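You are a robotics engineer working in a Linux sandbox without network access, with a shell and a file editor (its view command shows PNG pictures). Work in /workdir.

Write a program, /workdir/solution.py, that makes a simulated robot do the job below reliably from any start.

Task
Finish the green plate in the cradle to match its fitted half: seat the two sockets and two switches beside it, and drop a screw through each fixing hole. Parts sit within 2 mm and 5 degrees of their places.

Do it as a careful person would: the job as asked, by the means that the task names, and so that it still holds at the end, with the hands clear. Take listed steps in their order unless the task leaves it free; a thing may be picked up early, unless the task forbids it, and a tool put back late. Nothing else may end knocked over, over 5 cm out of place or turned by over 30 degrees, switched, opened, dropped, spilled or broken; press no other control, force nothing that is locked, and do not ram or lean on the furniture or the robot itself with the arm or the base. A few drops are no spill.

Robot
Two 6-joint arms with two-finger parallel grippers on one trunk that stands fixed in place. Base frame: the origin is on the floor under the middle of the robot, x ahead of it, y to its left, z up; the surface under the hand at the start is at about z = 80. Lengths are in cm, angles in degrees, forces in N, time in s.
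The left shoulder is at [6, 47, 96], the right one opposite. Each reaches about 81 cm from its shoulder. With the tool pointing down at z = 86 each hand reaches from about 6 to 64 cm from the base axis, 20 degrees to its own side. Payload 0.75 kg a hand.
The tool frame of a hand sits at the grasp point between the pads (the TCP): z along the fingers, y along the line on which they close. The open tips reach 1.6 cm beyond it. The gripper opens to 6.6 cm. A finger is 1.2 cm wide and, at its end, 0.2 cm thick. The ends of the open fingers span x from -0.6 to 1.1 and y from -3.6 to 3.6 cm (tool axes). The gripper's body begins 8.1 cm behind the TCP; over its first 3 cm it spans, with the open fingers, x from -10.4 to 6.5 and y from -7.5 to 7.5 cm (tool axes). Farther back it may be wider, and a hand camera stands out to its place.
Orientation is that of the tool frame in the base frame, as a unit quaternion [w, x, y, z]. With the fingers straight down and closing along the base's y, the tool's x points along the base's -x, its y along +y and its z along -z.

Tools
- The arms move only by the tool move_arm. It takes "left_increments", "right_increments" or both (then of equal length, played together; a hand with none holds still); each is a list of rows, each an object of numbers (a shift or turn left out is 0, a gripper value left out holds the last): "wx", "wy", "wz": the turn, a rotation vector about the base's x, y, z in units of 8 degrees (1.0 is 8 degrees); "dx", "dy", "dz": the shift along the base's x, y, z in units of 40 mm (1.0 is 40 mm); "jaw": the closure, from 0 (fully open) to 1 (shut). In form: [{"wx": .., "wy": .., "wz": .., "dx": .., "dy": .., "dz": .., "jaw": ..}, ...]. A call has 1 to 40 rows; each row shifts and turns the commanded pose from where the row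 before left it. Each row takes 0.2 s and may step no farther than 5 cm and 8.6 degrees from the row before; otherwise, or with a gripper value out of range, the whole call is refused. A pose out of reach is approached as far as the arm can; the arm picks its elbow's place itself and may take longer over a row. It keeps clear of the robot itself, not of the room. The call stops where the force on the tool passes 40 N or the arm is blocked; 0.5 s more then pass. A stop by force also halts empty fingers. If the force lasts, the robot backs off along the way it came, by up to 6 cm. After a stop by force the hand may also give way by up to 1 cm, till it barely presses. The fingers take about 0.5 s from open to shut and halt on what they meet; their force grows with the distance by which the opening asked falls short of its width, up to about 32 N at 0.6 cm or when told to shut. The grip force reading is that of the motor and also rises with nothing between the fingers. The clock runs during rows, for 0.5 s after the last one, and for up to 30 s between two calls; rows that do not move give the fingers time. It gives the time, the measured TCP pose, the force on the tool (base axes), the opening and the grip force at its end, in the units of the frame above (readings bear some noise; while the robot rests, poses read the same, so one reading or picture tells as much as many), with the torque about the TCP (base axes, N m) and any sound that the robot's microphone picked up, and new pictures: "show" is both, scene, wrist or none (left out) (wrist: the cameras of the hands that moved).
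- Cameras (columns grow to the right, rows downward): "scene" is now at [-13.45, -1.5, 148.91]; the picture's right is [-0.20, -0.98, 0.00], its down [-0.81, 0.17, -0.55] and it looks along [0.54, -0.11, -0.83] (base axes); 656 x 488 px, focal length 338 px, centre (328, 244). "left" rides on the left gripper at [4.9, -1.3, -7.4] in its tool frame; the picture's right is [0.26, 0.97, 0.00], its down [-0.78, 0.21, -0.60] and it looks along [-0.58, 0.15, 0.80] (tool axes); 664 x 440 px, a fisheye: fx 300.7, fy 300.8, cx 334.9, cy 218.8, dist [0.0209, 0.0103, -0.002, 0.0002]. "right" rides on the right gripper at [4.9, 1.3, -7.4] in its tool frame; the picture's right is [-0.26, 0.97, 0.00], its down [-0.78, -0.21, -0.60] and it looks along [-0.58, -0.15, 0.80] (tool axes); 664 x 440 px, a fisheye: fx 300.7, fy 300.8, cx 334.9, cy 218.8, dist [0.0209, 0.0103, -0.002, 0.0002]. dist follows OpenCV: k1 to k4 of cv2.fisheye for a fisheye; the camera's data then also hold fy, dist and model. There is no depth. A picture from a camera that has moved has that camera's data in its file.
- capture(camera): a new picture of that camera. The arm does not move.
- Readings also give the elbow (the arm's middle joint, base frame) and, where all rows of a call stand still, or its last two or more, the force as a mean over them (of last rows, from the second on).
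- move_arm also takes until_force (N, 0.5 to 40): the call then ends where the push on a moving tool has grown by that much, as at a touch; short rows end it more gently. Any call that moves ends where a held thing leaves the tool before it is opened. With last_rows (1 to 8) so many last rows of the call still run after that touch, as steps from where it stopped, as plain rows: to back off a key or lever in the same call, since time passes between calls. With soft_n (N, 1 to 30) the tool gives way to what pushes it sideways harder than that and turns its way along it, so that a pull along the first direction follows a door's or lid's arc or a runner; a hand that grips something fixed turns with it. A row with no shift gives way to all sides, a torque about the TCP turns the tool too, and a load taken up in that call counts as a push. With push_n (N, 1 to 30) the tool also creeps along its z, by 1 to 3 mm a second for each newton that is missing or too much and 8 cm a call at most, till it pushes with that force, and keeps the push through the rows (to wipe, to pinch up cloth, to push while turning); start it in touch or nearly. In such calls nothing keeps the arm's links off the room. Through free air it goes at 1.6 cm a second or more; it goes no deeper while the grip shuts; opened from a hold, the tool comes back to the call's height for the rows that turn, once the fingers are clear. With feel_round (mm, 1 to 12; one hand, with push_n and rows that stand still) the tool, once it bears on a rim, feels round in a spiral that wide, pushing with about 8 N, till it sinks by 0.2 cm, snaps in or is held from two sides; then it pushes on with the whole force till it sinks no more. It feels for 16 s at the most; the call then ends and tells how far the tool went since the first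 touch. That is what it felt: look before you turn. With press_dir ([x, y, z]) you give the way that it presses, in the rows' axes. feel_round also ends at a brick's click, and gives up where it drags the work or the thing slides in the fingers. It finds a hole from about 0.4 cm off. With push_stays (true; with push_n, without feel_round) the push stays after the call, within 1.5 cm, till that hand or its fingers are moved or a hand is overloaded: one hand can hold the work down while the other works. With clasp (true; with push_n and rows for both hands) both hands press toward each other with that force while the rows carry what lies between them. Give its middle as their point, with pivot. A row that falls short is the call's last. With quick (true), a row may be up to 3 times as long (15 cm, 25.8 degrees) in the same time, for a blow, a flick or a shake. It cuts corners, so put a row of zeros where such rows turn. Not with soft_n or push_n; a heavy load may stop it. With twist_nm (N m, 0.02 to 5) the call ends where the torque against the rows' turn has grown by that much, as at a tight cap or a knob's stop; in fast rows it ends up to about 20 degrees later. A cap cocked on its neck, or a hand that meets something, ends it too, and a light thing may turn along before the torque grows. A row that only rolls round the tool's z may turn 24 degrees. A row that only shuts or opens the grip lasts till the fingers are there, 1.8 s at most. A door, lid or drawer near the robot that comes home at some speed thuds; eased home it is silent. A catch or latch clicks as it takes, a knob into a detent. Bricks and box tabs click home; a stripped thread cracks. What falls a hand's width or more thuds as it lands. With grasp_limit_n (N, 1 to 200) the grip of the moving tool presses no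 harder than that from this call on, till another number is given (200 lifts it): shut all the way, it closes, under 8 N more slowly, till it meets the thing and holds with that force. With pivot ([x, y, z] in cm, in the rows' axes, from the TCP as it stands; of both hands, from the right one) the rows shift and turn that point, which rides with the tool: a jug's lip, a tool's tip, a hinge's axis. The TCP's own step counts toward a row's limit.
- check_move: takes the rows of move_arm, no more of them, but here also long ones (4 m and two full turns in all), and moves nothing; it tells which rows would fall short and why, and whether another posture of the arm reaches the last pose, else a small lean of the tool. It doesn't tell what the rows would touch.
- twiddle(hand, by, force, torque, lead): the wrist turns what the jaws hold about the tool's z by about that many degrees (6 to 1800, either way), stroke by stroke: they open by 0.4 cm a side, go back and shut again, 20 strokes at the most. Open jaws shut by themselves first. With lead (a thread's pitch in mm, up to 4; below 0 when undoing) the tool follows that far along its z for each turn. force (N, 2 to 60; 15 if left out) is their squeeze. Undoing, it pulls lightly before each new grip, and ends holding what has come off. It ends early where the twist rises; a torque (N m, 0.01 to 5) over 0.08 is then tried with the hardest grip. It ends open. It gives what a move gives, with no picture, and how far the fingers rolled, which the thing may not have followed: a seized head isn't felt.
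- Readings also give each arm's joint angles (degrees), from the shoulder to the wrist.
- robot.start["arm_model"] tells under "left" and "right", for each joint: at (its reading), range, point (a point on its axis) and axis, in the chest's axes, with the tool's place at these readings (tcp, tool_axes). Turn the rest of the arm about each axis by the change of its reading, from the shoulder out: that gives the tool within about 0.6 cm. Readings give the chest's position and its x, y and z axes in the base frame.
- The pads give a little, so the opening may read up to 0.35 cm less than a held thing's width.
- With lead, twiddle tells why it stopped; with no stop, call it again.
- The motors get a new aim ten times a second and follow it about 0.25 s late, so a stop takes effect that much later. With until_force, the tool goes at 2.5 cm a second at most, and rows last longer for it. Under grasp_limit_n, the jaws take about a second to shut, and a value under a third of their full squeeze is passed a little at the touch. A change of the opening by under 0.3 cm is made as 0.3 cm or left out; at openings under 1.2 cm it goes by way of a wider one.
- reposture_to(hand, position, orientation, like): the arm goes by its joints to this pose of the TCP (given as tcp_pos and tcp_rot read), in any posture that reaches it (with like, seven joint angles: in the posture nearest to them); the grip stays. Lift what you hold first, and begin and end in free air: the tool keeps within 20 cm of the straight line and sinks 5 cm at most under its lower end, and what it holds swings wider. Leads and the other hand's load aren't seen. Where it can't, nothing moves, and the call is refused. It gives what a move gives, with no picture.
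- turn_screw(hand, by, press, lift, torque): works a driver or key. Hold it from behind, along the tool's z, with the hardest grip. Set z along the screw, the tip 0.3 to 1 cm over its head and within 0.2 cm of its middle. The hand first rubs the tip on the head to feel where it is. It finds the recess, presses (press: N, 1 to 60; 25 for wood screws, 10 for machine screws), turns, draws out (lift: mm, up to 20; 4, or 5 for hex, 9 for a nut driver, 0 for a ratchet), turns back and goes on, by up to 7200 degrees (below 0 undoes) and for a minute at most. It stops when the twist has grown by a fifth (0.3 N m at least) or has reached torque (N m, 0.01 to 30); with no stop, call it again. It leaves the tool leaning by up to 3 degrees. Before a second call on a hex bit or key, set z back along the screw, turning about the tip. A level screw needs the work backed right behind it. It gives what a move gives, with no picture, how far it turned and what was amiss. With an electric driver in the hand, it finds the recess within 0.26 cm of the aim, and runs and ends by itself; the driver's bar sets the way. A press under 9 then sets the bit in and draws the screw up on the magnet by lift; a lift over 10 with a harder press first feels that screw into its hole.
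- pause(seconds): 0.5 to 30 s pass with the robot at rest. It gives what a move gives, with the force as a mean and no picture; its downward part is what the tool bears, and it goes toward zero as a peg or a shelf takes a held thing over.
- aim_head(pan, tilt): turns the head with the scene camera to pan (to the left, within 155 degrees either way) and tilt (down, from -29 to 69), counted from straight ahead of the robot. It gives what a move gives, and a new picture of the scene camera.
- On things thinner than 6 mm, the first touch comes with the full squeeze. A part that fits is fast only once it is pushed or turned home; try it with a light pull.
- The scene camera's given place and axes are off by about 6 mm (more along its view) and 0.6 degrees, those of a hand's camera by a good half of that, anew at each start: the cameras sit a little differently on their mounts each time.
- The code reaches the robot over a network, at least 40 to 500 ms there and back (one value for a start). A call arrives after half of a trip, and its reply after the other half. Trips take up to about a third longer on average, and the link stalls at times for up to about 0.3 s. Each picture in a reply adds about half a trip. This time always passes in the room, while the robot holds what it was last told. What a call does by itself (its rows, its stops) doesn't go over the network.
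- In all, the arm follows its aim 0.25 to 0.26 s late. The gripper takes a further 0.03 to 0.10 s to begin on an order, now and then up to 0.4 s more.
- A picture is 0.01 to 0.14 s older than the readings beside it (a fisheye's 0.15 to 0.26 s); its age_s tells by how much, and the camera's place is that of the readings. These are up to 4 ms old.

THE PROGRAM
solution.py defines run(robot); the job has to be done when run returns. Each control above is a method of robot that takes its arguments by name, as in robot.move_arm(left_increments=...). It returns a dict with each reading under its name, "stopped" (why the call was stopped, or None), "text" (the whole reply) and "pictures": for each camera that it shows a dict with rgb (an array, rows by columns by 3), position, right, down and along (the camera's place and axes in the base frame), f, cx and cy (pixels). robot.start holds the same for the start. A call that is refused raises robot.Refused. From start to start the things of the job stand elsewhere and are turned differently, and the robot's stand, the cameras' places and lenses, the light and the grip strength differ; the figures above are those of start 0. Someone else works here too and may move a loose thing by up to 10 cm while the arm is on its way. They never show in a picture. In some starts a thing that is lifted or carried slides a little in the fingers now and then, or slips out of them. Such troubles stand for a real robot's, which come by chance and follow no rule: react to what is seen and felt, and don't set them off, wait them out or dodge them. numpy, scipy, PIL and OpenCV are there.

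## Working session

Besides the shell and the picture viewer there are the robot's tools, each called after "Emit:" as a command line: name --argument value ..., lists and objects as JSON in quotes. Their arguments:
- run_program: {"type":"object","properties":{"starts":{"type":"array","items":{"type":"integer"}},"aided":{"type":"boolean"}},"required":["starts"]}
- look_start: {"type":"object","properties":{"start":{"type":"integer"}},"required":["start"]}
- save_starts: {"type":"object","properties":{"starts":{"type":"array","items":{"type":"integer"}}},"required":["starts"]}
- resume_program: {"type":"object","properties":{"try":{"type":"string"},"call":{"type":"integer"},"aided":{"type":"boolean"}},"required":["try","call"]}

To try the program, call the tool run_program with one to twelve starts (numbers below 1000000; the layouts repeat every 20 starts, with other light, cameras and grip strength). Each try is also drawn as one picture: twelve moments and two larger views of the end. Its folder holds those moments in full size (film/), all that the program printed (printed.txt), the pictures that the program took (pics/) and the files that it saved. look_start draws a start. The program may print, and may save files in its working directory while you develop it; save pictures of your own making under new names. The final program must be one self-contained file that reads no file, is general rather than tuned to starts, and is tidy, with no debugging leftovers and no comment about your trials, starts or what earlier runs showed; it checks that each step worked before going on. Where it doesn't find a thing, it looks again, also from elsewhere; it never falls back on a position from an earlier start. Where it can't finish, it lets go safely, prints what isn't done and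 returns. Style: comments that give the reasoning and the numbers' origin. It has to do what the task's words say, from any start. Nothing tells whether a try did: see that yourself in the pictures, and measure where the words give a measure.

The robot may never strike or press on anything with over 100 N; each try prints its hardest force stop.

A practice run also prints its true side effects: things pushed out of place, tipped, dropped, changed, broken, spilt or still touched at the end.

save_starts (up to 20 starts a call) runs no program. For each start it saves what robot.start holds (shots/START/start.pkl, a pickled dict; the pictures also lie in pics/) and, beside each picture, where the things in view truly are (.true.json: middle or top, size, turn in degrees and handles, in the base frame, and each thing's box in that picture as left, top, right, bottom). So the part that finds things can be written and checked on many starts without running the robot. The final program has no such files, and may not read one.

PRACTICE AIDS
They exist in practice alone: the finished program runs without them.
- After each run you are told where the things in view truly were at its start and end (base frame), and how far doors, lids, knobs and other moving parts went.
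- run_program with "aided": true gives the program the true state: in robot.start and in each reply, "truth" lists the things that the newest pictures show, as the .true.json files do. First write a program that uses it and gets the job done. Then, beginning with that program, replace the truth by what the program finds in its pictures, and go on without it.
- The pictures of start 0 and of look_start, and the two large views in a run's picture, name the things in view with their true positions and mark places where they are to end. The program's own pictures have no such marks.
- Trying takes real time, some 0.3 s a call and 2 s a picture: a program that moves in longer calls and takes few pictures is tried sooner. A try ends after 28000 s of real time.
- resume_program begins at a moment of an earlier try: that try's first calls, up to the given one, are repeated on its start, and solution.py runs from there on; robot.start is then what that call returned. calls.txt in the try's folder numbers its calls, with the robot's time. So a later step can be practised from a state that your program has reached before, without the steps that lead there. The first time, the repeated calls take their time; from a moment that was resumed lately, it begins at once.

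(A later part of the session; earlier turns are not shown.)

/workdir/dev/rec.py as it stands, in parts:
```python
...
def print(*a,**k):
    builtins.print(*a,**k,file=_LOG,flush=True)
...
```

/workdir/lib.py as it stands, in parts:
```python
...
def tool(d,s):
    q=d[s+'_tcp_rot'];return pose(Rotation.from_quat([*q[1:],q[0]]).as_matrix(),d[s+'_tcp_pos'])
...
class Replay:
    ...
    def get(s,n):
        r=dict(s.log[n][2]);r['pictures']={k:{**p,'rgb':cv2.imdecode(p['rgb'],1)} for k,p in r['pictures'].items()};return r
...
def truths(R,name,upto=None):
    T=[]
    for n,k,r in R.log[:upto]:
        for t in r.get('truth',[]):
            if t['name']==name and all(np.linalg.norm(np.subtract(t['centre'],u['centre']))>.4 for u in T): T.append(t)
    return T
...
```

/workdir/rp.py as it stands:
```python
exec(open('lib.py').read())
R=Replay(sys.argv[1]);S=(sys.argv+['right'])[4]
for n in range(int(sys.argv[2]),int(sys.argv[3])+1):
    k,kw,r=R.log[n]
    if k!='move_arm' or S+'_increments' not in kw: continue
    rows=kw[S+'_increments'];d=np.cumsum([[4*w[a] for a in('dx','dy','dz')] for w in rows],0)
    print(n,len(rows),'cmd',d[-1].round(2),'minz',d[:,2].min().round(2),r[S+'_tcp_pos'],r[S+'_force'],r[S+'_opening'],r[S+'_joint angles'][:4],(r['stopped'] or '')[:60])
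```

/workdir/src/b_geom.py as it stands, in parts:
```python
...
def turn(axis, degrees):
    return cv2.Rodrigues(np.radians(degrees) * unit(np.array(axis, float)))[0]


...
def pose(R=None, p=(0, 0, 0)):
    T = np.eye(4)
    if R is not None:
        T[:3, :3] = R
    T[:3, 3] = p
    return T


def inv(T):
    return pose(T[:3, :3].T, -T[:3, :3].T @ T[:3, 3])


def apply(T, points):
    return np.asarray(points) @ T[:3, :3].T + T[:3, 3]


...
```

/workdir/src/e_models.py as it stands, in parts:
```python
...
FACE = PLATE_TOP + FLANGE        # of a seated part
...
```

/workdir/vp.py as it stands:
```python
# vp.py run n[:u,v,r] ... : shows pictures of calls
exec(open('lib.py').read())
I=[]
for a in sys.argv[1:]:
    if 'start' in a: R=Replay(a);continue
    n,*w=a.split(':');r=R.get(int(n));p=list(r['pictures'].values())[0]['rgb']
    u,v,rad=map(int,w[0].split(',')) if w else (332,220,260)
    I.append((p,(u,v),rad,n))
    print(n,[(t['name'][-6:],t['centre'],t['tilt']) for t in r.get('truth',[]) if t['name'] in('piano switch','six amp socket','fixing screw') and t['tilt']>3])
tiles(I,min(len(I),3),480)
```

View /workdir/m.png

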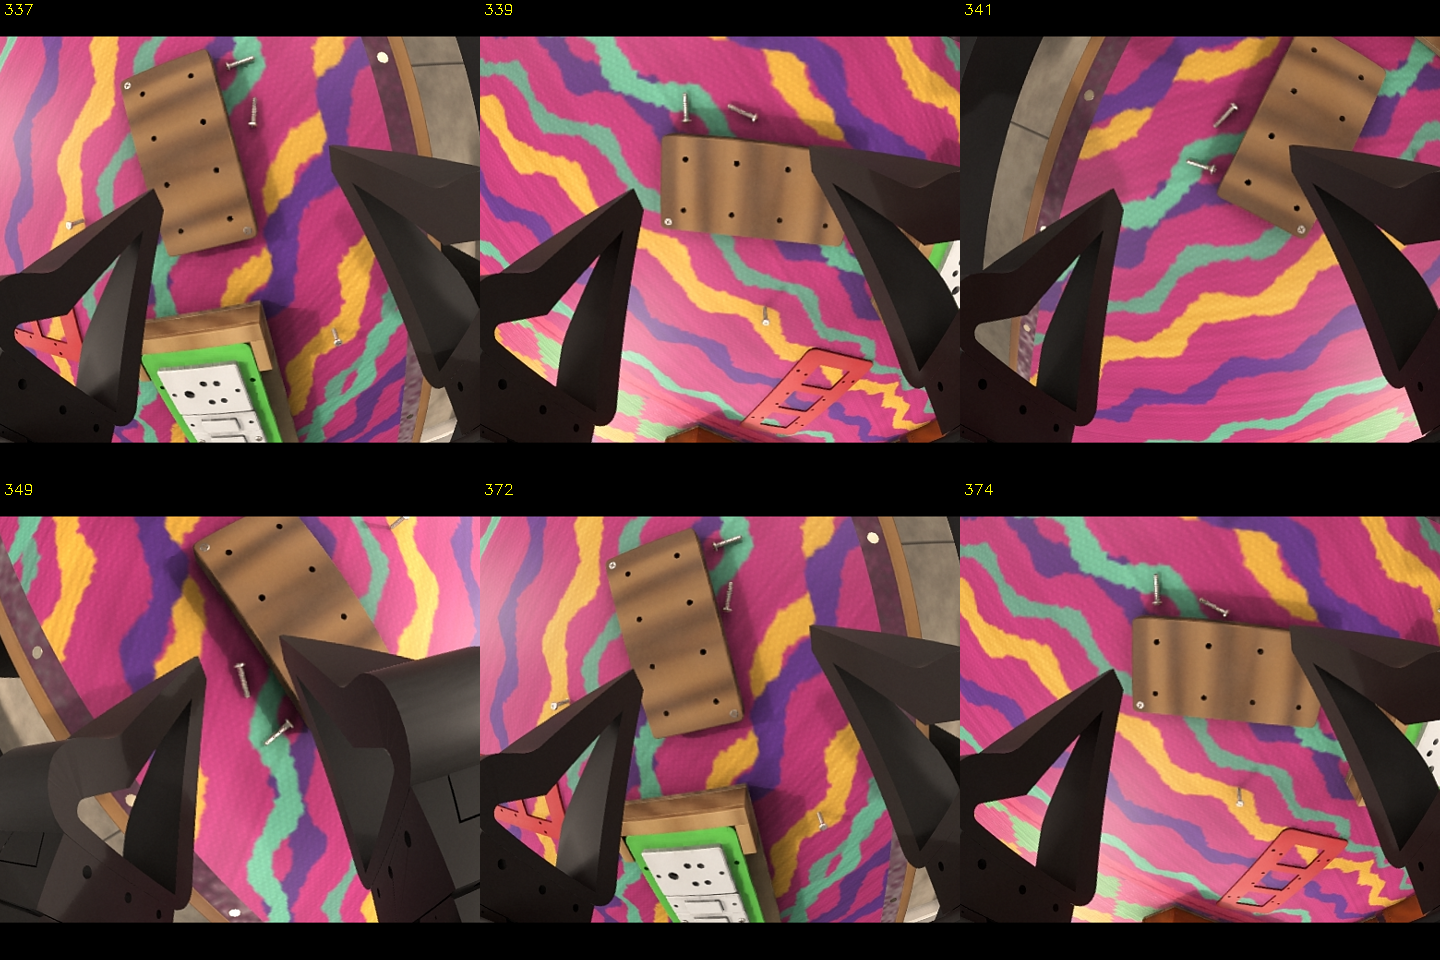

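```bash
cd /workdir && awk '/===== 335/,/===== 369/' runs/030_start134/log.txt | cut -c1-200; python3 rp.py 030_start134 348 358; echo; grep -v "settle\|   look" runs/030_start154/log.txt | awk '/===== [0-9]* 0 8/,/===== 778/' | cut -c1-200
```

```text
===== 335 0 4
   look 337 right True 99 0.98 [-0.03 -0.03 -0.03]
   look 339 right True 158 0.99 [0.03 0.02 0.03]
   look 341 right True 108 0.97 [-0.04  0.   -0.01]
inspect 341 [(0.76, 1, [35.1, -36.5, 80.3])]
   look 343 right True 110 0.97 [ 0.   -0.01 -0.01]
   look 345 right True 165 0.97 [0.   0.   0.02]
   look 347 right True 113 0.97 [-0.01  0.02  0.02]
inspect 347 [(0.66, 1, [35.5, -40.4, 80.3]), (0.41, 1, [33.5, -40.6, 80.3])]
grasp [ 35.09 -36.49  80.28] True cost 146 (1.25, True) axis [-0.91  0.   -0.42] room 0.27
   look 349 right True 90 0.98 [ 0.01 -0.01 -0.02]
  seen 0.83 [0. 0. 0.]
   settle 0 [-0.02  0.17 -0.09] -1.2
   settle 1 [-0.   -0.03 -0.04] -0.3
   settle 0 [-0.05  0.03 -0.11] -0.2
  gripped 0.14 [-0.35 -0.52  0.03]
grasp [ 34.54 -38.    80.28] True cost 41 (1.25, True) axis [ 1.   -0.    0.09] room 0.6
   look 359 right True 80 0.95 [-0.04  0.06 -0.02]
  seen 0.0 [0. 0. 0.]
   settle 0 [ 0.16 -0.05 -0.09] -1.3
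   settle 1 [ 0.03 -0.04 -0.01] -3.6
   settle 0 [-0.08  0.12 -0.05] -1.0
   settle 1 [ 0.03  0.15 -0.04] -1.2
   settle 2 [ 0.04  0.02 -0.01] -2.7
  gripped 0.0 [ 0.1   0.04 -0.04]
Trying again: the fingers missed a screw.
===== 369 0 4
348 20 cmd [-2.06  6.76 -2.39] minz -2.79 [34.38, -38.73, 84.93] [-3.0, -1.7, -0.8] 2.95 [4.3, -5.0, 0.0, 148.5] 
350 9 cmd [-0.03 -0.19 -1.79] minz -2.19 [34.41, -38.83, 83.2] [3.5, 0.5, -1.2] 1.26 [4.0, -0.9, 0.0, 149.5] 
351 5 cmd [-0.07  0.07 -0.06] minz -0.45 [34.22, -38.74, 83.09] [-1.6, 0.5, -0.3] 1.26 [4.0, -0.9, 0.0, 149.9] 
352 9 cmd [-0.19 -0.09 -1.7 ] minz -2.08 [33.99, -38.89, 81.42] [-4.7, -0.5, -0.2] 1.26 [3.9, 2.9, 0.0, 150.5] 
353 7 cmd [-0.07  0.04 -0.47] minz -0.73 [34.19, -38.87, 81.2] [-4.4, -2.3, 6.4] 1.3 [3.9, 3.8, 0.0, 150.3] 
354 3 cmd [0. 0. 0.] minz 0.0 [34.35, -38.92, 81.19] [-0.8, -0.9, 0.0] 0.14 [3.9, 3.9, 0.0, 150.2] 
355 3 cmd [ 0.45 -0.11  0.3 ] minz 0.3 [34.63, -38.95, 81.29] [1.2, -0.4, 0.6] 0.14 [3.9, 3.9, 0.0, 150.2] 
356 3 cmd [0. 0. 0.] minz 0.0 [34.26, -38.83, 81.19] [-4.9, 0.5, -0.7] 1.19 [4.1, 3.8, 0.0, 150.4] 
357 12 cmd [0.38 0.34 4.25] minz 0.89 [34.98, -38.59, 85.49] [2.6, -0.7, -1.3] 1.26 [4.3, -5.6, 0.0, 148.5] 
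358 17 cmd [-0.3   0.42  0.28] minz -0.16 [34.7, -38.28, 85.71] [0.7, 0.4, -1.7] 2.95 [22.1, -3.2, 0.0, 138.5] 

===== 267 0 8
grasp [ 42.56 -35.43  81.7 ] False cost 50 (1.6, True) axis [0.34 0.   0.94] room 0.41
  seen 0.79 [0.02 0.   0.  ]
  gripped 0.4 [ 0.26  0.11 -0.59]
  held 285 [ 0.28  0.   -0.58] slant 19.1 lean 5.0 score 232 tip moved [-0.    0.15  0.02]
  hole [-0.07 -0.11 -0.  ] 0.95
  peck 290 [ 0.06  0.07 -0.14]
    on [ 0.03  0.01 -0.36]
    on [ 0.   -0.   -0.66]
    on [ 0.09  0.05 -0.92]
  state -2.33 2.3 dot -0.24 width 0.54
===== 297 0 7
inspect 303 [(0.49, 0, [41.3, -29.9, 81.6])]
inspect 309 [(0.45, 0, [40.3, -42.7, 81.7])]
grasp [ 41.28 -29.86  81.6 ] False cost 63 (1.6, True) axis [0.34 0.   0.94] room 0.34
  seen 0.48 [0.  0.1 0. ]
  gripped 0.42 [ 0.3   0.02 -0.47]
  held 320 [ 0.3   0.   -0.47] slant 12.0 lean -2.0 score 213 tip moved [-0.23 -0.06  0.06]
  hole [-0.03 -0.09  0.  ] 0.98
  peck 325 [-0.07  0.04 -0.07]
    on [-0.02  0.11 -0.14]
    on [ 0.09  0.17 -0.14]
  peck 330 [-0.03  0.02 -0.12]
    on [ 0.01  0.09 -0.15]
  held 336 [ 0.27  0.   -0.49] slant 17.0 lean -2.0 score 211 tip moved [ 0.12 -0.   -0.05]
  hole [ 0.   -0.04  0.  ] 0.93
  peck 343 [-0.01  0.07 -0.07]
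    on [-0.02  0.11 -0.31]
    on [-0.04  0.15 -0.48]
    on [-0.02  0.12 -0.65]
    on [-0.02  0.13 -0.91]
  state -2.33 -2.3 dot -0.15 width 0.5
===== 351 0 6
inspect 357 [(0.55, 0, [40.3, -42.7, 81.6])]
grasp [ 40.27 -42.69  81.6 ] False cost 25 (1.6, True) axis [0.34 0.   0.94] room 0.54
  seen 0.57 [0.   0.14 0.  ]
  gripped 0.42 [-0.22  0.02 -0.53]
  held 368 [-0.22  0.   -0.53] slant 20.0 lean 3.5 score 242 tip moved [-0.   0.1 -0. ]
  hole [-0.03 -0.05 -0.  ] 1.0
  peck 375 [-0.03  0.02 -0.21]
    on [-0.01 -0.   -0.65]
    on [ 0.09  0.1  -0.87]
  state -5.85 2.3 dot -0.22 width 0.52
===== 381 0 5
inspect 387 [(0.75, 1, [35.0, -36.6, 80.3])]
inspect 393 [(0.64, 1, [35.5, -40.5, 80.3])]
grasp [ 35.02 -36.65  80.28] True cost 145 (1.25, True) axis [-0.91  0.   -0.42] room 0.28
  seen 0.73 [ 0.   -0.03  0.  ]
  gripped 0.17 [-0.25 -0.47  0.08]
grasp [ 34.48 -38.18  80.28] True cost 41 (1.25, True) axis [ 1.   -0.    0.09] room 0.61
  seen 0.0 [0. 0. 0.]
  gripped 0.0 [ 0.09 -0.3  -0.01]
Trying again: the fingers missed a screw.
===== 418 0 5
inspect 425 [(0.7, 1, [35.5, -36.6, 80.3]), (0.61, 1, [35.5, -40.5, 80.3])]
grasp [ 35.47 -40.53  80.28] True cost 104 (1.6, True) axis [ 1.   -0.   -0.09] room 0.28
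  seen 0.69 [0.12 0.07 0.  ]
  gripped 0.44 [-0.22  0.11 -0.07]
  straighten from 95 tilt 45 at [-0.  -6.8  0.2] 13
  held 441 [-0.42  0.   -0.18] slant 39.0 lean -5.0 score 297 tip moved [ 0.28 -0.15 -0.39]
  straighten from 39 tilt 9 at [3.3 0.  0.5] 40
  held 450 [-0.42  0.   -0.18] slant 39.0 lean -5.0 score 293 tip moved [ 0.48 -0.15 -0.28]
  straighten from 39 tilt 9 at [3.3 0.  0.5] 40
  held 460 [-0.42  0.   -0.18] slant 39.0 lean -5.0 score 288 tip moved [ 0.48 -0.15 -0.28]
  straighten from 39 tilt 9 at [3.3 0.  0.5] 40
  held 469 [-0.45  0.   -0.2 ] slant 43.0 lean -5.0 score 290 tip moved [ 0.55 -0.15 -0.37]
  straighten from 43 tilt 13 at [3.3 0.  0.5] 40
  held 479 [-0.45  0.   -0.2 ] slant 41.0 lean -5.0 score 289 tip moved [ 0.53 -0.15 -0.32]
  straighten from 41 tilt 11 at [3.3 0.  0.5] 40
  held 488 [-0.45  0.   -0.2 ] slant 43.0 lean -5.0 score 298 tip moved [ 0.57 -0.15 -0.36]
Trying again: a screw does not go into its hole.
===== 493 0 5
inspect 499 [(0.75, 1, [35.2, -49.0, 80.3])]
grasp [ 35.22 -49.01  80.28] True cost 20 (1.6, True) axis [ 1.   -0.    0.09] room 5.23
  seen 0.72 [0.03 0.   0.  ]
  gripped 0.44 [ 0.07  0.01 -0.24]
  straighten from 85 tilt 45 at [-0.  -7.   0.5] 21
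  held 515 [ 0.27  0.   -0.13] slant 13.0 lean 0.0 score 156 tip moved [0.01 0.   0.17]
  hole [-0.08  0.04  0.  ] 0.93
  peck 520 [ 0.14  0.14 -0.26]
    on [ 0.11  0.12 -0.58]
    on [ 0.12  0.1  -0.95]
  state -8.11 2.3 dot -0.09 width 0.54
===== 526 0 4
inspect 532 [(0.41, 0, [29.9, -24.0, 81.6])]
grasp [ 29.92 -24.02  81.6 ] False cost 2 (1.6, True) axis [0.34 0.   0.94] room 5.14
  seen 0.4 [0.04 0.08 0.  ]
  gripped 0.44 [ 0.31 -0.07 -0.55]
  held 542 [ 0.19  0.   -0.61] slant 17.3 lean -1.5 score 199 tip moved [-0.21 -0.04 -0.03]
  hole [-0.    0.01 -0.  ] 0.96
  peck 548 [ 0.04 -0.04 -0.26]
    on [-0.02  0.01 -0.57]
    on [-0.    0.03 -0.87]
  state -8.11 -2.3 dot -0.12 width 0.48
===== 554 0 3
inspect 560 [(0.73, 1, [35.5, -36.6, 80.3])]
grasp [ 35.48 -36.62  80.28] True cost 247 (2.6, False) axis [-0.02  1.    0.09] room 0.29
  seen 0.65 [0.   0.03 0.  ]
  gripped 1.68 [ 0.4  -0.66 -0.03]
===== 575 0 3
inspect 581 []
inspect 587 []
screws [(0.64, 1, [35.5, -36.6, 80.3]), (0.55, 0, [26.2, -49.2, 80.6]), (0.37, 0, [48.2, -34.2, 81.7]), (0.33, 1, [34.7, -8.9, 80.3])]
inspect 621 []
inspect 627 [(0.33, 0, [48.2, -34.2, 81.4])]
inspect 633 [(0.66, 1, [35.5, -36.6, 80.3])]
grasp [ 35.48 -36.57  80.28] True cost 240 (2.6, False) axis [-0.02  1.    0.09] room 0.34
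  seen 0.66 [-0.04  0.04  0.  ]
Trying again: the right arm stopped in row 3 (right hand): the held thing left the tool.
===== 643 0 3
inspect 649 [(0.68, 1, [35.9, -36.7, 80.3])]
Trying again: the fingers have no room at a screw.
===== 649 0 3
inspect 655 [(0.71, 1, [35.9, -36.7, 80.3])]
inspect 661 [(0.39, 0, [48.2, -34.2, 81.6])]
grasp [ 48.16 -34.23  81.6 ] False cost 0 (1.6, True) axis [0.34 0.   0.94] room 4.47
  seen 0.8 [0.12 0.   0.  ]
  gripped 0.42 [ 0.01 -0.06 -0.65]
  held 674 [ 0.06 -0.   -0.62] slant 19.8 lean -1.5 score 230 tip moved [ 0.05 -0.04  0.03]
  hole [-0.07  0.02  0.  ] 0.96
  peck 679 [ 0.12  0.19 -0.11]
    on [-0.    0.11 -0.44]
    on [-0.01  0.11 -0.71]
    on [ 0.08  0.09 -0.88]
  state -11.63 2.3 dot -0.18 width 0.52
===== 686 0 2
inspect 692 []
screws [(0.65, 1, [36.0, -36.7, 80.3]), (0.34, 1, [34.7, -8.7, 80.3]), (0.33, 0, [32.8, -22.3, 81.7])]
inspect 726 []
inspect 732 [(0.68, 1, [35.9, -36.7, 80.3])]
Trying again: the fingers have no room at a screw.
===== 732 0 2
inspect 738 [(0.69, 1, [35.9, -36.7, 80.3])]
inspect 744 []
screws [(0.65, 1, [36.0, -36.7, 80.3]), (0.3, 1, [34.7, -8.9, 80.3])]
inspect 778 [(0.7, 1, [35.9, -36.7, 80.3])]
Trying again: the fingers have no room at a screw.
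===== 778 0 2
```

```bash
cd /workdir && grep "^screws" runs/030_start138/log.txt | head -1;  grep -v "settle\|   look" runs/030_start138/log.txt | awk '/===== [0-9]* 0 8/,/zzz/' | cut -c1-200 | grep -v "    on\|  state\|  hole\|^screw "
```

```text
screws [(0.77, 0, [33.4, -43.0, 82.6]), (0.76, 0, [31.1, -33.9, 81.7]), (0.75, 1, [27.6, -34.9, 80.3]), (0.74, 0, [43.3, -38.1, 81.7]), (0.74, 0, [39.5, -52.0, 81.7]), (0.73, 0, [41.4, -41.5, 81.7]), (0.72, 0, [42.0, -44.0, 81.7]), (0.45, 1, [20.8, -59.7, 80.3]), (0.45, 1, [26.2, -20.6, 80.3]), (0.44, 1, [22.1, -58.4, 80.3]), (0.37, 0, [21.2, -54.5, 80.6])]
===== 308 0 8
grasp [ 33.37 -42.96  82.65] False cost 1 (1.6, True) axis [0.34 0.   0.94] room 6.88
  seen 0.78 [ 0.02 -0.02  0.  ]
  gripped 0.44 [ 0.18 -0.02 -0.49]
Trying again: the right arm stopped in row 7 (right hand): the held thing left the tool.
===== 318 0 8
inspect 324 [(0.85, 0, [33.4, -43.0, 82.6])]
grasp [ 31.15 -33.91  81.7 ] False cost 2 (1.6, True) axis [0.34 0.   0.94] room 0.91
  seen 0.85 [0.02 0.   0.  ]
  gripped 0.42 [ 0.16  0.02 -0.47]
  held 335 [ 0.22  0.   -0.44] slant 19.1 lean 2.0 score 350 tip moved [0.03 0.06 0.04]
  peck 341 [-0.09 -0.04 -0.22]
===== 347 0 7
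grasp [ 43.28 -38.1   81.7 ] False cost 0 (1.6, True) axis [0.34 0.   0.94] room 1.69
  seen 0.8 [0.02 0.   0.  ]
  gripped 0.44 [ 0.06  0.08 -0.53]
  held 357 [ 0.11  0.   -0.5 ] slant 19.0 lean 3.5 score 355 tip moved [0.02 0.1  0.03]
  peck 361 [ 0.03 -0.01 -0.18]
===== 367 0 6
grasp [ 39.5  -52.02  81.7 ] False cost 0 (1.6, True) axis [0.34 0.   0.94] room 3.26
  seen 0.85 [0.04 0.   0.  ]
  gripped 0.42 [ 0.14 -0.04 -0.55]
  held 379 [ 0.17 -0.   -0.53] slant 19.1 lean 0.0 score 354 tip moved [-0.    0.    0.02]
  peck 385 [ 0.   -0.07 -0.19]
===== 391 0 5
grasp [ 41.42 -41.46  81.7 ] False cost 0 (1.6, True) axis [0.34 0.   0.94] room 0.97
  seen 0.85 [0. 0. 0.]
  gripped 0.44 [ 0.1  -0.07 -0.45]
  held 401 [ 0.15 -0.   -0.43] slant 18.2 lean 3.5 score 359 tip moved [-0.    0.1   0.04]
  peck 408 [ 0.03 -0.02 -0.19]
===== 414 0 4
grasp [ 42.03 -43.97  81.7 ] False cost 0 (1.6, True) axis [0.34 0.   0.94] room 3.48
  seen 0.83 [0.02 0.   0.  ]
  gripped 0.42 [ 0.12 -0.02 -0.58]
  held 428 [ 0.22  0.   -0.53] slant 19.1 lean 3.5 score 350 tip moved [0.07 0.1  0.06]
  peck 432 [ 0.03  0.1  -0.21]
===== 439 0 3
grasp [ 33.37 -42.99  82.6 ] False cost 1 (1.6, True) axis [0.34 0.   0.94] room 7.8
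  seen 0.77 [ 0.08 -0.02  0.  ]
  gripped 0.44 [ 0.16 -0.04 -0.5 ]
Trying again: the right arm stopped in row 7 (right hand): the held thing left the tool.
===== 450 0 3
inspect 456 [(0.85, 0, [33.4, -43.0, 82.6])]
inspect 462 [(0.79, 1, [27.6, -34.9, 80.3])]
grasp [ 27.63 -34.92  80.28] True cost 32 (1.6, True) axis [-1.    0.    0.09] room 2.6
  seen 0.8 [0.02 0.13 0.  ]
  gripped 0.44 [ 0.12 -0.05 -0.23]
  straighten from -85 tilt 35 at [-0.   7.   0.2] 12
  held 480 [ 0.22  0.   -0.18] slant 18.0 lean -1.5 score 338 tip moved [ 0.04 -0.04  0.07]
  peck 484 [ 0.04 -0.02 -0.24]
===== 490 0 2
inspect 496 []
inspect 503 [(0.46, 1, [26.2, -20.8, 80.3])]
grasp [ 26.23 -20.77  80.28] True cost 20 (1.6, True) axis [ 1.   -0.    0.09] room 5.18
  seen 0.58 [-0.03  0.03  0.  ]
  gripped 0.44 [ 0.11 -0.08 -0.21]
  straighten from 85 tilt 45 at [-0.  -7.   0.5] 18
  held 521 [ 0.16 -0.   -0.18] slant 25.0 lean -1.5 score 358 tip moved [ 0.19 -0.04 -0.03]
  peck 528 [ 0.07 -0.08 -0.19]
===== 534 0 1
inspect 540 []
screws [(0.75, 0, [33.3, -43.0, 82.8]), (0.36, 1, [30.9, -14.3, 80.3]), (0.33, 1, [42.8, -24.7, 80.3])]
grasp [ 33.35 -43.    82.75] False cost 1 (1.6, True) axis [0.34 0.   0.94] room 8.18
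  seen 0.77 [0. 0. 0.]
  gripped 0.42 [-0.01 -0.03 -0.49]
Trying again: the right arm stopped in row 6 (right hand): the held thing left the tool.
===== 577 0 1
inspect 583 [(0.85, 0, [33.4, -43.0, 82.6])]
inspect 589 [(0.34, 1, [30.9, -14.2, 80.3])]
grasp [ 30.86 -14.22  80.28] True cost 20 (1.6, True) axis [ 1.   -0.    0.09] room 1.09
  seen 0.34 [0. 0. 0.]
  gripped 0.0 [ 0.12 -0.12 -0.23]
Trying again: the fingers missed a screw.
===== 600 0 1
inspect 606 [(0.34, 1, [30.9, -14.2, 80.3])]
inspect 612 [(0.37, 1, [42.7, -28.1, 80.3])]
Trying again: the fingers have no room at a screw.
===== 612 0 1
inspect 618 []
inspect 624 [(0.33, 1, [30.9, -14.2, 80.3])]
grasp [ 30.9  -14.19  80.28] True cost 20 (1.6, True) axis [1.   0.   0.09] room 1.09
  seen 0.33 [0. 0. 0.]
  gripped 0.0 [ 0.15  0.07 -0.2 ]
Trying again: the fingers missed a screw.
===== 634 0 1
inspect 640 [(0.33, 1, [30.9, -14.2, 80.3])]
grasp [ 30.9  -14.19  80.28] True cost 20 (1.6, True) axis [1.   0.   0.09] room 1.09
  seen 0.33 [0. 0. 0.]
  gripped 0.0 [ 0.1   0.11 -0.16]
Trying again: the fingers missed a screw.
===== 650 0 1
inspect 656 [(0.34, 1, [30.9, -14.2, 80.3])]
screws [(0.74, 0, [33.4, -43.0, 82.8]), (0.35, 1, [42.7, -26.5, 80.3]), (0.35, 1, [46.9, -11.5, 80.3]), (0.32, 1, [30.9, -14.2, 80.3]), (0.32, 1, [48.4, -8.9, 80.3]), (0.31, 1, [30.9, -16.5, 80.3])]
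grasp [ 33.37 -42.95  82.75] False cost 1 (1.6, True) axis [0.34 0.   0.94] room 8.18
  seen 0.77 [0.   0.02 0.  ]
  gripped 0.44 [ 0.16 -0.01 -0.48]
Trying again: the right arm stopped in row 6 (right hand): the held thing left the tool.
===== 694 0 1
inspect 700 [(0.85, 0, [33.4, -43.0, 82.6])]
inspect 706 [(0.38, 1, [42.7, -28.1, 80.3])]
inspect 712 []
Trying again: the fingers have no room at a screw.
===== 712 0 1
inspect 718 [(0.35, 1, [42.6, -31.7, 80.3])]
Trying again: the fingers have no room at a screw.
===== 718 0 1
inspect 724 [(0.41, 1, [42.6, -31.6, 80.3])]
Trying again: the fingers have no room at a screw.
===== 724 0 1
inspect 730 [(0.42, 1, [42.5, -31.6, 80.3])]
Giving up: the fingers have no room at a screw.
Not done: 0 socket(s), 0 switch(es), 1 screw(s).
plate [(np.float32(0.76), array([ 38.473, -14.762]))]
cpu 109 MB 444
```

```bash
cd /workdir && python3 rp.py 030_start138 309 318; python3 - <<'E'
exec(open('lib.py').read())
R=Replay('030_start138')
last=None
for n,(k,kw,r) in enumerate(R.log):
    for t in r.get('truth',[]):
        if t['name']=='fixing screw' and np.linalg.norm(np.subtract(t['centre'][:2],(33.6,-42.9)))<1.5:
            s=(t['centre'],t['tilt'],t['yaw'],t.get('size'))
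            if s!=last: print(n,s)
            last=s
print(R.log[315][2]['text'])
print(R.log[315][1])
E
python3 vp.py 030_start138 310 320 322 324 320:340,160,60 324:340,160,60 | cut -c1-100
```

```text
309 26 cmd [ -4.01 -20.64  -3.08] minz -3.36 [33.64, -43.29, 86.29] [3.0, -1.0, 1.7] 3.0 [12.0, -10.3, 0.0, 146.0] 
311 9 cmd [ 0.19 -0.14 -1.24] minz -1.54 [33.75, -43.43, 84.95] [0.9, 0.2, 0.2] 1.6 [10.4, -7.7, 0.0, 147.0] 
312 8 cmd [-0.01 -0.05 -1.15] minz -1.45 [33.78, -43.64, 83.86] [0.3, -1.9, 1.3] 1.6 [10.2, -5.4, 0.0, 147.8] 
313 5 cmd [ 0.    0.05 -0.04] minz -0.18 [33.75, -43.46, 83.8] [-0.2, 0.8, 0.4] 1.6 [10.2, -5.3, 0.0, 147.8] 
314 3 cmd [0. 0. 0.] minz 0.0 [33.77, -43.41, 83.79] [-0.1, 1.6, -0.8] 0.44 [10.1, -5.3, 0.0, 147.8] 
315 11 cmd [0.09 0.18 2.15] minz 0.73 [33.7, -43.34, 85.39] [0.3, -2.7, 0.3] 0.0 [10.1, -8.6, 0.0, 146.7] stopped in row 7 (right hand): the held thing left the tool;
316 3 cmd [ 0.16 -0.31 -0.54] minz -0.54 [34.03, -43.44, 85.05] [-1.1, 2.3, 2.8] 0.0 [8.4, -7.6, 0.0, 146.7] 
317 3 cmd [0. 0. 0.] minz 0.0 [34.01, -43.35, 85.05] [1.8, 1.4, 3.4] 1.2 [8.2, -7.6, 0.0, 146.7] 
318 9 cmd [0.32 0.11 1.71] minz 0.48 [33.94, -43.39, 86.29] [0.6, 1.3, -3.0] 1.2 [6.1, -9.9, 0.0, 145.4] 
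0 ([33.6, -42.9, 81.8], 1, 162.0, [0.6, 0.6, 1.8])
314 ([33.6, -42.9, 81.8], 1, 163.0, [0.6, 0.6, 1.8])
315 ([33.6, -42.9, 81.8], 1, 165.0, [0.6, 0.6, 1.8])
316 ([33.6, -42.9, 81.8], 1, 167.0, [0.6, 0.6, 1.8])
446 ([33.6, -42.9, 81.8], 0, 165.0, [0.6, 0.6, 1.8])
447 ([33.6, -42.9, 81.8], 1, 166.0, [0.6, 0.6, 1.8])
573 ([33.6, -42.9, 81.8], 0, 166.0, [0.6, 0.6, 1.8])
574 ([33.6, -42.9, 81.8], 1, 167.0, [0.6, 0.6, 1.8])
575 ([33.6, -42.9, 81.9], 0, 167.0, [0.6, 0.6, 1.8])
690 ([33.6, -42.9, 81.9], 1, 165.0, [0.6, 0.6, 1.8])
692 ([33.6, -42.9, 81.9], 1, 167.0, [0.6, 0.6, 1.8])
time_s: 765.6
left_tcp_pos: [30.42, 46.65, 100.66]
left_tcp_rot: [0.005, 0.008, 1.0, 0.0]
left_force: [1.5, 0.5, 1.1]
left_wrist_torque: [0.0, 0.12, -0.02]
left_opening: 6.56
left_grip_force: 0.0
left_joint angles: [0.9, -21.2, 0.0, 121.7, 0.0, 78.9, -0.1]
left_elbow: [0.69, 47.11, 126.11]
right_tcp_pos: [33.7, -43.34, 85.39]
right_tcp_rot: [0.168, 0.091, 0.982, 0.012]
right_force: [0.3, -2.7, 0.3]
right_wrist_torque: [0.02, 0.1, 0.04]
right_opening: 0.0
right_grip_force: 25.7
right_joint angles: [10.1, -8.6, 0.0, 146.7, -9.4, 23.2, 28.6]
right_elbow: [7.39, -46.81, 126.61]
right joints allow a turn about the tool's z of: [140.0, -200.0]
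chest position: [0.01, -0.01, 96.0]
chest axes: [[1.0, 0.0, 0.0], [0.0, 1.0, 0.0], [0.0, 0.0, 1.0]]
head pan, tilt: [-2.6, 52.7]
stopped in row 7 (right hand): the held thing left the tool; the commanded pose is now the measured one
{'right_increments': [{'dx': 0.10250000000000092, 'dy': 0.022500000000000853, 'dz': 0.182500000000001, 'wx': 0.02939648989628288, 'wy': -0.10008652800516622, 'wz': 0.06372305161922437, 'jaw': 1.0}, {'dx': 0.0, 'dy': 0.005000000000000782, 'dz': 0.07499999999999929, 'wx': 0.008060543698476865, 'wy': 0.001221381529168944, 'wz': 0.005856225338985764, 'jaw': 1.0}, {'dx': -0.002500000000001279, 'dy': 0.007499999999998508, 'dz': 0.07750000000000057, 'wx': 0.009679948616731243, 'wy': 0.0015674877880610114, 'wz': 0.007010238859442076, 'jaw': 1.0}, {'dx': 0.0, 'dy': 0.005000000000000782, 'dz': 0.07499999999999929, 'wx': 0.007769915272426741, 'wy': 0.0010305546662933817, 'wz': 0.006073542500384462, 'jaw': 1.0}, {'dx': 0.0, 'dy': 0.004999999999999005, 'dz': 0.07499999999999929, 'wx': 0.00716838112598336, 'wy': 0.0008497626414240783, 'wz': 0.005883464155002287, 'jaw': 1.0}, {'dx': -0.0024999999999995026, 'dy': 0.002500000000001279, 'dz': 0.05250000000000199, 'wx': 0.005556104452702275, 'wy': 0.0007215671922746156, 'wz': 0.0045203745861208755, 'jaw': 1.0}, {'dx': 0.0, 'dy': 0.0024999999999995026, 'dz': 0.029999999999997584, 'wx': 0.003599197594892703, 'wy': 0.00048587162912273505, 'wz': 0.0029207501381100886, 'jaw': 1.0}, {'dx': 0.0, 'dy': 0.0024999999999995026, 'dz': 0.02500000000000213, 'wx': 0.0030917743926414196, 'wy': 0.000425770383353136, 'wz': 0.002507397475798368, 'jaw': 1.0}, {'dx': -0.0024999999999995026, 'dy': 0.002500000000001279, 'dz': 0.0224999999999973, 'wx': 0.0026784441789733703, 'wy': 0.0003737909996489042, 'wz': 0.002172296386223085, 'jaw':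 1.0}, {'dx': 0.0, 'dy': 0.0, 'dz': 0.0, 'wx': 9.19360139956501e-16, 'wy': 3.273655639915564e-16, 'wz': -4.472774960524961e-18, 'jaw': 1.0}, {'dx': -0.07249999999999979, 'dy': -0.010000000000001563, 'dz': -0.07749999999999702, 'wx': -0.0059247025075279975, 'wy': 0.07714890716643155, 'wz': -0.012481239948959213, 'jaw': 1.0}]}
310 [(' screw', [28.0, -34.3, 80.2], 85)]
320 [(' screw', [28.0, -34.3, 80.2], 85)]
322 [(' screw', [28.0, -34.3, 80.2], 85)]
324 [(' screw', [28.0, -34.3, 80.2], 85)]
320 [(' screw', [28.0, -34.3, 80.2], 85)]
324 [(' screw', [28.0, -34.3, 80.2], 85)]
```

View /workdir/m.png

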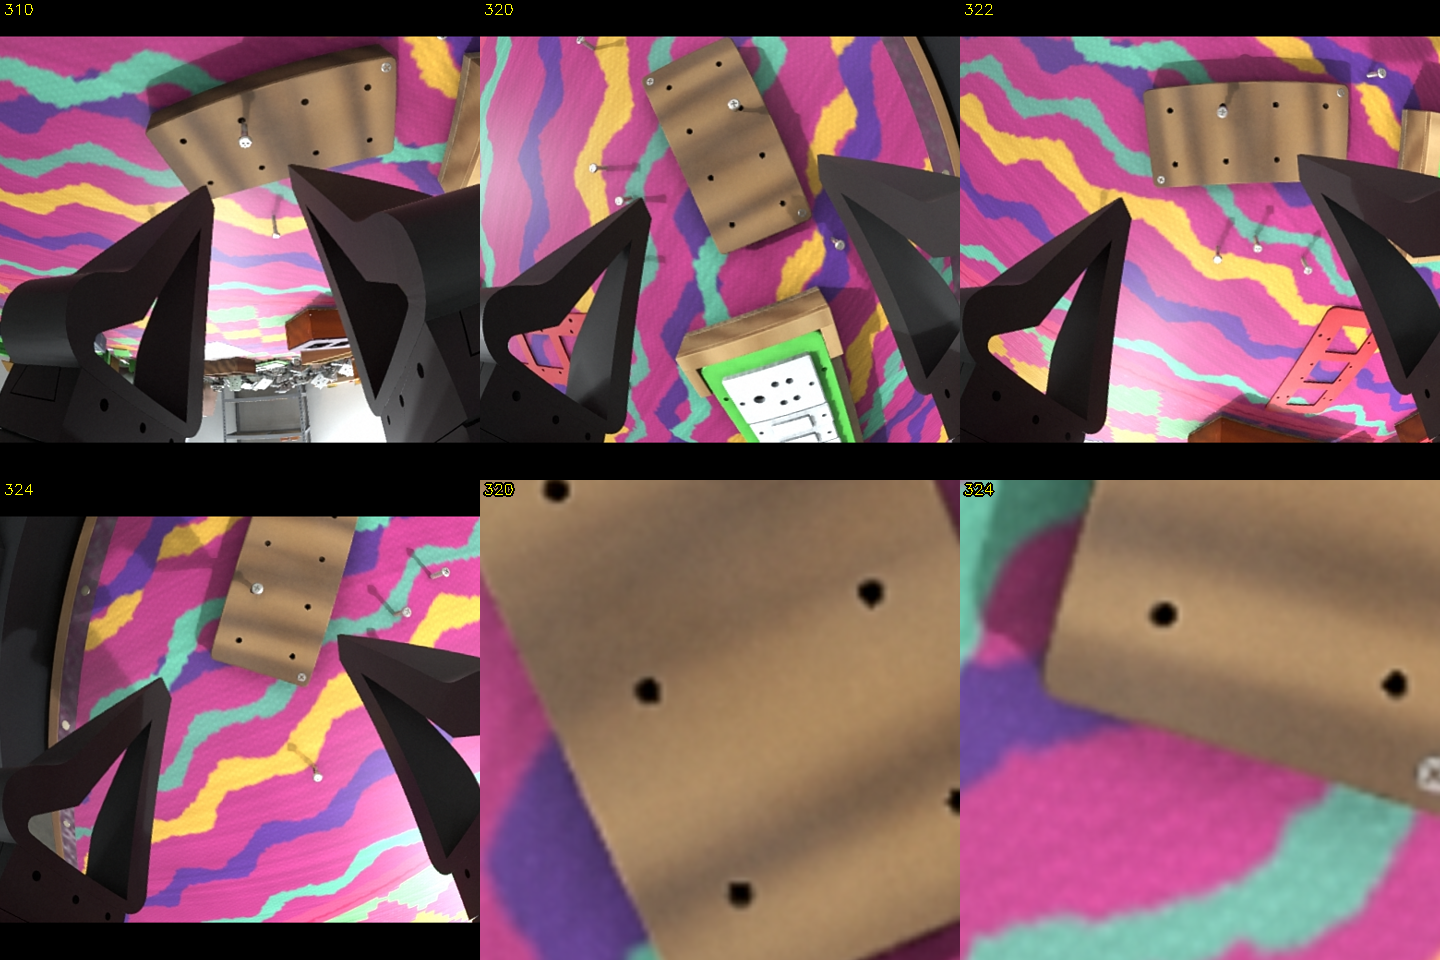

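```bash
cd /workdir && grep "^screws\|^mount\|^scale\|^block" runs/030_start144/log.txt | head -8 | cut -c1-600;  grep -v "settle\|   look" runs/030_start144/log.txt | awk '/===== [0-9]* 0 8/,/===== 671/' | cut -c1-200 | grep -v "^screw "
```

```text
mount 0.7804878048780488 [ 0.049 -0.114  0.186 -0.001 -0.     0.001]
mount 0.8414634146341463 [ 0.156 -0.112 -0.117  0.001 -0.    -0.002]
mount 0.8418989547038328 [ 0.023 -0.016  0.017  0.    -0.002 -0.002]
block 0.92 [ -2.873 -26.64 ] 0.78
scale 0.9952446626542698 [0.996 0.996 1.    0.998 1.    1.    0.995 0.996 0.993 0.995 0.995 0.993 0.995 0.995] [0.04 0.01 0.   0.   0.   0.   0.   0.   0.   0.13 0.62 0.03 0.16 0.01]
block 0.91 [ -3.005 -26.505] 0.81
screws [(0.78, 1, [22.6, -36.9, 80.3]), (0.76, 0, [33.6, -45.2, 82.5]), (0.71, 1, [31.9, -37.8, 80.3]), (0.69, 0, [42.8, -47.2, 81.6]), (0.69, 0, [36.3, -56.9, 81.7]), (0.69, 0, [45.0, -49.3, 81.7]), (0.68, 0, [44.6, -39.0, 81.6]), (0.64, 0, [35.5, -37.0, 81.6]), (0.35, 1, [21.9, -65.0, 80.3])]
screws []
===== 206 0 8
grasp [ 33.64 -45.17  82.5 ] False cost 1 (1.6, True) axis [0.34 0.   0.94] room 6.18
  seen 0.73 [0.04 0.02 0.  ]
  gripped 0.44 [ 0.02  0.04 -0.47]
  held 219 [ 0.07  0.   -0.45] slant 16.9 lean 3.5 score 319 tip moved [-0.03  0.1   0.05]
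  hole [-0.03  0.01  0.  ] 0.98
  peck 224 [ 0.04  0.06 -0.17]
    on [-0.05  0.02 -0.43]
    on [ 0.01  0.07 -0.75]
  state -2.33 2.3 dot -0.09 width 0.54
===== 230 0 7
grasp [ 36.31 -56.85  81.7 ] False cost 1 (1.6, True) axis [0.34 0.   0.94] room 2.81
  seen 0.74 [0. 0. 0.]
  gripped 0.42 [ 0.16  0.13 -0.53]
  held 243 [ 0.14  0.   -0.55] slant 20.3 lean 5.0 score 306 tip moved [-0.03  0.15 -0.02]
  hole [-0.1  -0.02  0.  ] 0.97
  peck 248 [-0.    0.06 -0.34]
    on [ 0.18  0.05 -0.66]
    on [ 0.1  -0.04 -0.91]
  state -2.33 -2.3 dot -0.25 width 0.52
===== 254 0 6
grasp [ 45.   -49.25  81.7 ] False cost 0 (1.6, True) axis [0.34 0.   0.94] room 1.3
  seen 0.82 [0.04 0.   0.  ]
  gripped 0.44 [-0.01 -0.06 -0.5 ]
  held 267 [ 0.12  0.   -0.43] slant 14.9 lean -2.0 score 287 tip moved [-0.02 -0.06  0.11]
  hole [ 0.01 -0.03  0.  ] 0.97
  peck 273 [ 0.08  0.04 -0.18]
    on [ 0.08 -0.03 -0.49]
    on [ 0.09  0.07 -0.71]
    on [ 0.01 -0.04 -0.88]
  state -5.85 2.3 dot -0.04 width 0.54
===== 280 0 5
grasp [ 42.79 -47.2   81.65] False cost 0 (1.6, True) axis [0.34 0.   0.94] room 3.79
  seen 0.78 [0.02 0.   0.  ]
  gripped 0.44 [-0.01 -0.1  -0.52]
  held 293 [ 0.08  0.   -0.47] slant 12.1 lean -2.0 score 285 tip moved [-0.13 -0.06  0.12]
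  hole [-0.06 -0.08  0.  ] 0.97
  peck 297 [ 0.06  0.05 -0.11]
    on [-0.04 -0.01 -0.55]
    on [ 0.11  0.04 -0.9 ]
  state -5.85 -2.3 dot -0.09 width 0.52
===== 303 0 4
grasp [ 44.6  -39.01  81.65] False cost 0 (1.6, True) axis [0.34 0.   0.94] room 0.92
  seen 0.79 [0.04 0.02 0.  ]
  gripped 0.44 [ 0.1   0.2  -0.56]
  held 314 [ 0.18  0.   -0.52] slant 15.1 lean 5.0 score 322 tip moved [-0.06  0.15  0.08]
  hole [-0.08 -0.07  0.  ] 0.97
  peck 321 [-0.    0.05 -0.19]
    on [ 0.05  0.01 -0.5 ]
    on [ 0.12  0.05 -0.8 ]
  state -8.11 2.3 dot -0.17 width 0.56
===== 327 0 3
grasp [ 35.54 -36.95  81.6 ] False cost 114 (1.6, True) axis [0.34 0.   0.94] room 0.27
  seen 0.57 [0. 0. 0.]
  gripped 0.44 [-0.4  -0.1  -0.27]
  held 341 [-0.4  -0.   -0.27] slant 19.0 lean -5.0 score 306 tip moved [-0.03 -0.15  0.  ]
  hole [-0.04 -0.06 -0.  ] 0.9
  peck 346 [ 0.05 -0.08 -0.09]
    on [ 0.17  0.03 -0.17]
    on [ 0.2   0.06 -0.18]
  peck 351 [ 0.11  0.05 -0.16]
    on [ 0.29  0.13 -0.19]
  held 357 [-0.43  0.   -0.28] slant 30.0 lean -3.5 score 350 tip moved [ 0.27  0.04 -0.15]
  straighten from 30 tilt 0 at [ 3.3 -0.   0.5] 36
  held 366 [-0.43  0.   -0.28] slant 23.0 lean -2.0 score 327 tip moved [ 0.08 -0.06 -0.03]
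  hole [-0.13 -0.11 -0.  ] 0.97
  peck 372 [ 0.09 -0.01 -0.13]
    on [ 0.15  0.05 -0.14]
  peck 378 [-0.   -0.02 -0.13]
    on [ 0.2   0.09 -0.19]
  held 384 [-0.43  0.   -0.28] slant 105.0 lean 4.5 score 385 tip moved [ 0.97  0.19 -2.  ]
  straighten from 105 tilt 47 at [ 0.  -7.  -0.3] 6
  held 393 [-0.45  0.   -0.3 ] slant 29.0 lean -1.5 score 349 tip moved [ 0.22 -0.04 -0.13]
  hole [-0.11 -0.09 -0.  ] 0.77
  peck 397 [ 0.05 -0.03 -0.07]
    on [ 0.2   0.09 -0.11]
  peck 404 [ 0.24  0.09 -0.08]
    on [ 0.34  0.12 -0.13]
  held 410 [-0.45  0.   -0.3 ] slant 97.0 lean 3.5 score 420 tip moved [ 0.86  0.15 -1.69]
Trying again: a screw does not go into its hole.
===== 416 0 3
inspect 422 [(0.76, 1, [45.2, -45.0, 80.3])]
inspect 428 [(0.8, 1, [22.6, -36.9, 80.3])]
inspect 434 [(0.79, 1, [31.9, -37.8, 80.3])]
grasp [ 45.24 -45.02  80.28] True cost 20 (1.6, True) axis [1.   0.   0.09] room 5.71
  seen 0.79 [ 0.06 -0.03  0.  ]
  gripped 0.44 [ 0.22  0.1  -0.21]
  straighten from 86 tilt 46 at [ 0.  -7.   0.6] 18
  held 453 [ 0.27  0.   -0.19] slant 2.0 lean -1.5 score 245 tip moved [-0.47 -0.04  0.13]
  hole [ 0.01 -0.01  0.  ] 0.98
  peck 460 [-0.02  0.1  -0.15]
    on [ 0.06  0.01 -0.2 ]
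  peck 465 [ 0.06 -0.01 -0.19]
    on [ 0.1   0.01 -0.31]
    on [ 0.17  0.08 -0.41]
    on [ 0.06  0.08 -0.51]
    on [ 0.03 -0.04 -0.63]
    on [ 0.01  0.01 -0.74]
    on [ 0.09  0.03 -0.74]
  state -11.63 2.3 dot -0.2 width 0.32
  state -11.63 2.3 dot -0.16 width 0.3
===== 487 0 2
inspect 493 [(0.79, 1, [22.6, -36.9, 80.3])]
inspect 499 [(0.78, 1, [31.9, -37.8, 80.3])]
grasp [ 22.63 -36.93  80.28] True cost 66 (1.6, True) axis [-1.    0.   -0.09] room 1.78
  seen 0.75 [0.04 0.01 0.  ]
  gripped 0.44 [-0.11 -0.15  0.09]
  straighten from -94 tilt 44 at [0.  7.  0.5] 12
  held 520 [0.01 0.   0.15] slant 7.0 lean -1.5 score 242 tip moved [-0.25 -0.04  0.16]
  hole [-0.03 -0.08  0.  ] 0.98
  peck 526 [-0.05 -0.05 -0.27]
    on [ 0.1   0.1  -0.55]
    on [ 0.07  0.03 -0.96]
  state -11.63 -2.3 dot 0.02 width 0.48
===== 532 0 1
inspect 538 [(0.79, 1, [31.9, -37.9, 80.3])]
grasp [ 31.9  -37.89  80.28] True cost 36 (1.6, True) axis [-1.   -0.    0.09] room 0.57
  seen 0.78 [-0.09  0.04  0.  ]
  gripped 0.44 [ 0.13 -0.02 -0.2 ]
  straighten from -85 tilt 35 at [0.  6.9 0.2] 12
  held 558 [ 0.28  0.   -0.12] slant 4.0 lean -1.5 score 221 tip moved [-0.31 -0.04  0.18]
  hole [-0.01 -0.12  0.  ] 0.9
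  peck 563 [ 0.02  0.05 -0.26]
    on [ 0.27  0.18 -0.36]
    on [ 0.34  0.23 -0.43]
    on [ 0.27  0.25 -0.56]
    on [ 0.07  0.08 -0.87]
  state -8.11 -2.3 dot 0.12 width 0.38
  state -8.11 -2.3 dot 0.58 width 0.34
Trying again: the screw is not in its hole.
===== 584 0 1
inspect 590 []
inspect 596 []
screws []
Trying again: no loose screw is in view.
===== 625 0 1
screws [(0.36, 1, [46.5, -16.1, 80.3]), (0.34, 1, [49.3, -15.1, 80.3]), (0.33, 1, [46.1, -18.1, 80.3]), (0.33, 1, [48.1, -13.5, 80.3]), (0.31, 1, [51.7, -32.1, 80.3])]
inspect 659 []
inspect 665 []
inspect 671 []
Trying again: no loose screw is in view.
===== 671 0 1
```

```bash
cd /workdir && cat > tr.py <<'E'
# tr.py run a b : the true screw nearest to the hand, in the plate's frame
exec(open('lib.py').read())
R=Replay(sys.argv[1])
pl=truths(R,'half-fitted plate')[0];P=inv(pose(turn(Z,pl['yaw']+90),[*pl['centre'][:2],FACE]))
for a in sys.argv[2:]:
  a,b=map(int,a.split('-'))
  for n in range(a,b+1):
    k,kw,r=R.log[n];h=apply(tool(r,'right'),(0.27,0,1.55))
    S=[t for t in r.get('truth',[]) if t['name']=='fixing screw']
    t=min(S,key=lambda t:np.linalg.norm(t['centre']-h)) if S else None
    print(n,k[:4],apply(P,h).round(2),r['right_opening'],r['right_force'],t and (apply(P,t['centre']).round(1),t['tilt'],t['yaw']))
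  print()
print(t)
E
python3 tr.py 030_start144 341-352 453-487 520-532 558-572
```

```text
Traceback (most recent call last):
  File "/workdir/tr.py", line 8, in <module>
    k,kw,r=R.log[n];h=apply(tool(r,'right'),(0.27,0,1.55))
                            ~~~~^^^^^^^^^^^
  File "<string>", line 51, in tool
KeyError: 'right_tcp_rot'
```

```bash
cd /workdir && grep capture runs/030_start144/calls.txt | awk '$1>336 && $1<590 {printf $1" "}'
```

```text
339 341 343 355 357 359 364 366 368 382 384 386 391 393 395 408 410 418 420 422 424 426 428 430 432 434 436 446 451 453 455 475 487 489 491 493 495 497 499 501 512 518 520 522 532 534 536 538 541 550 556 558 560 571 584 586 588 
```

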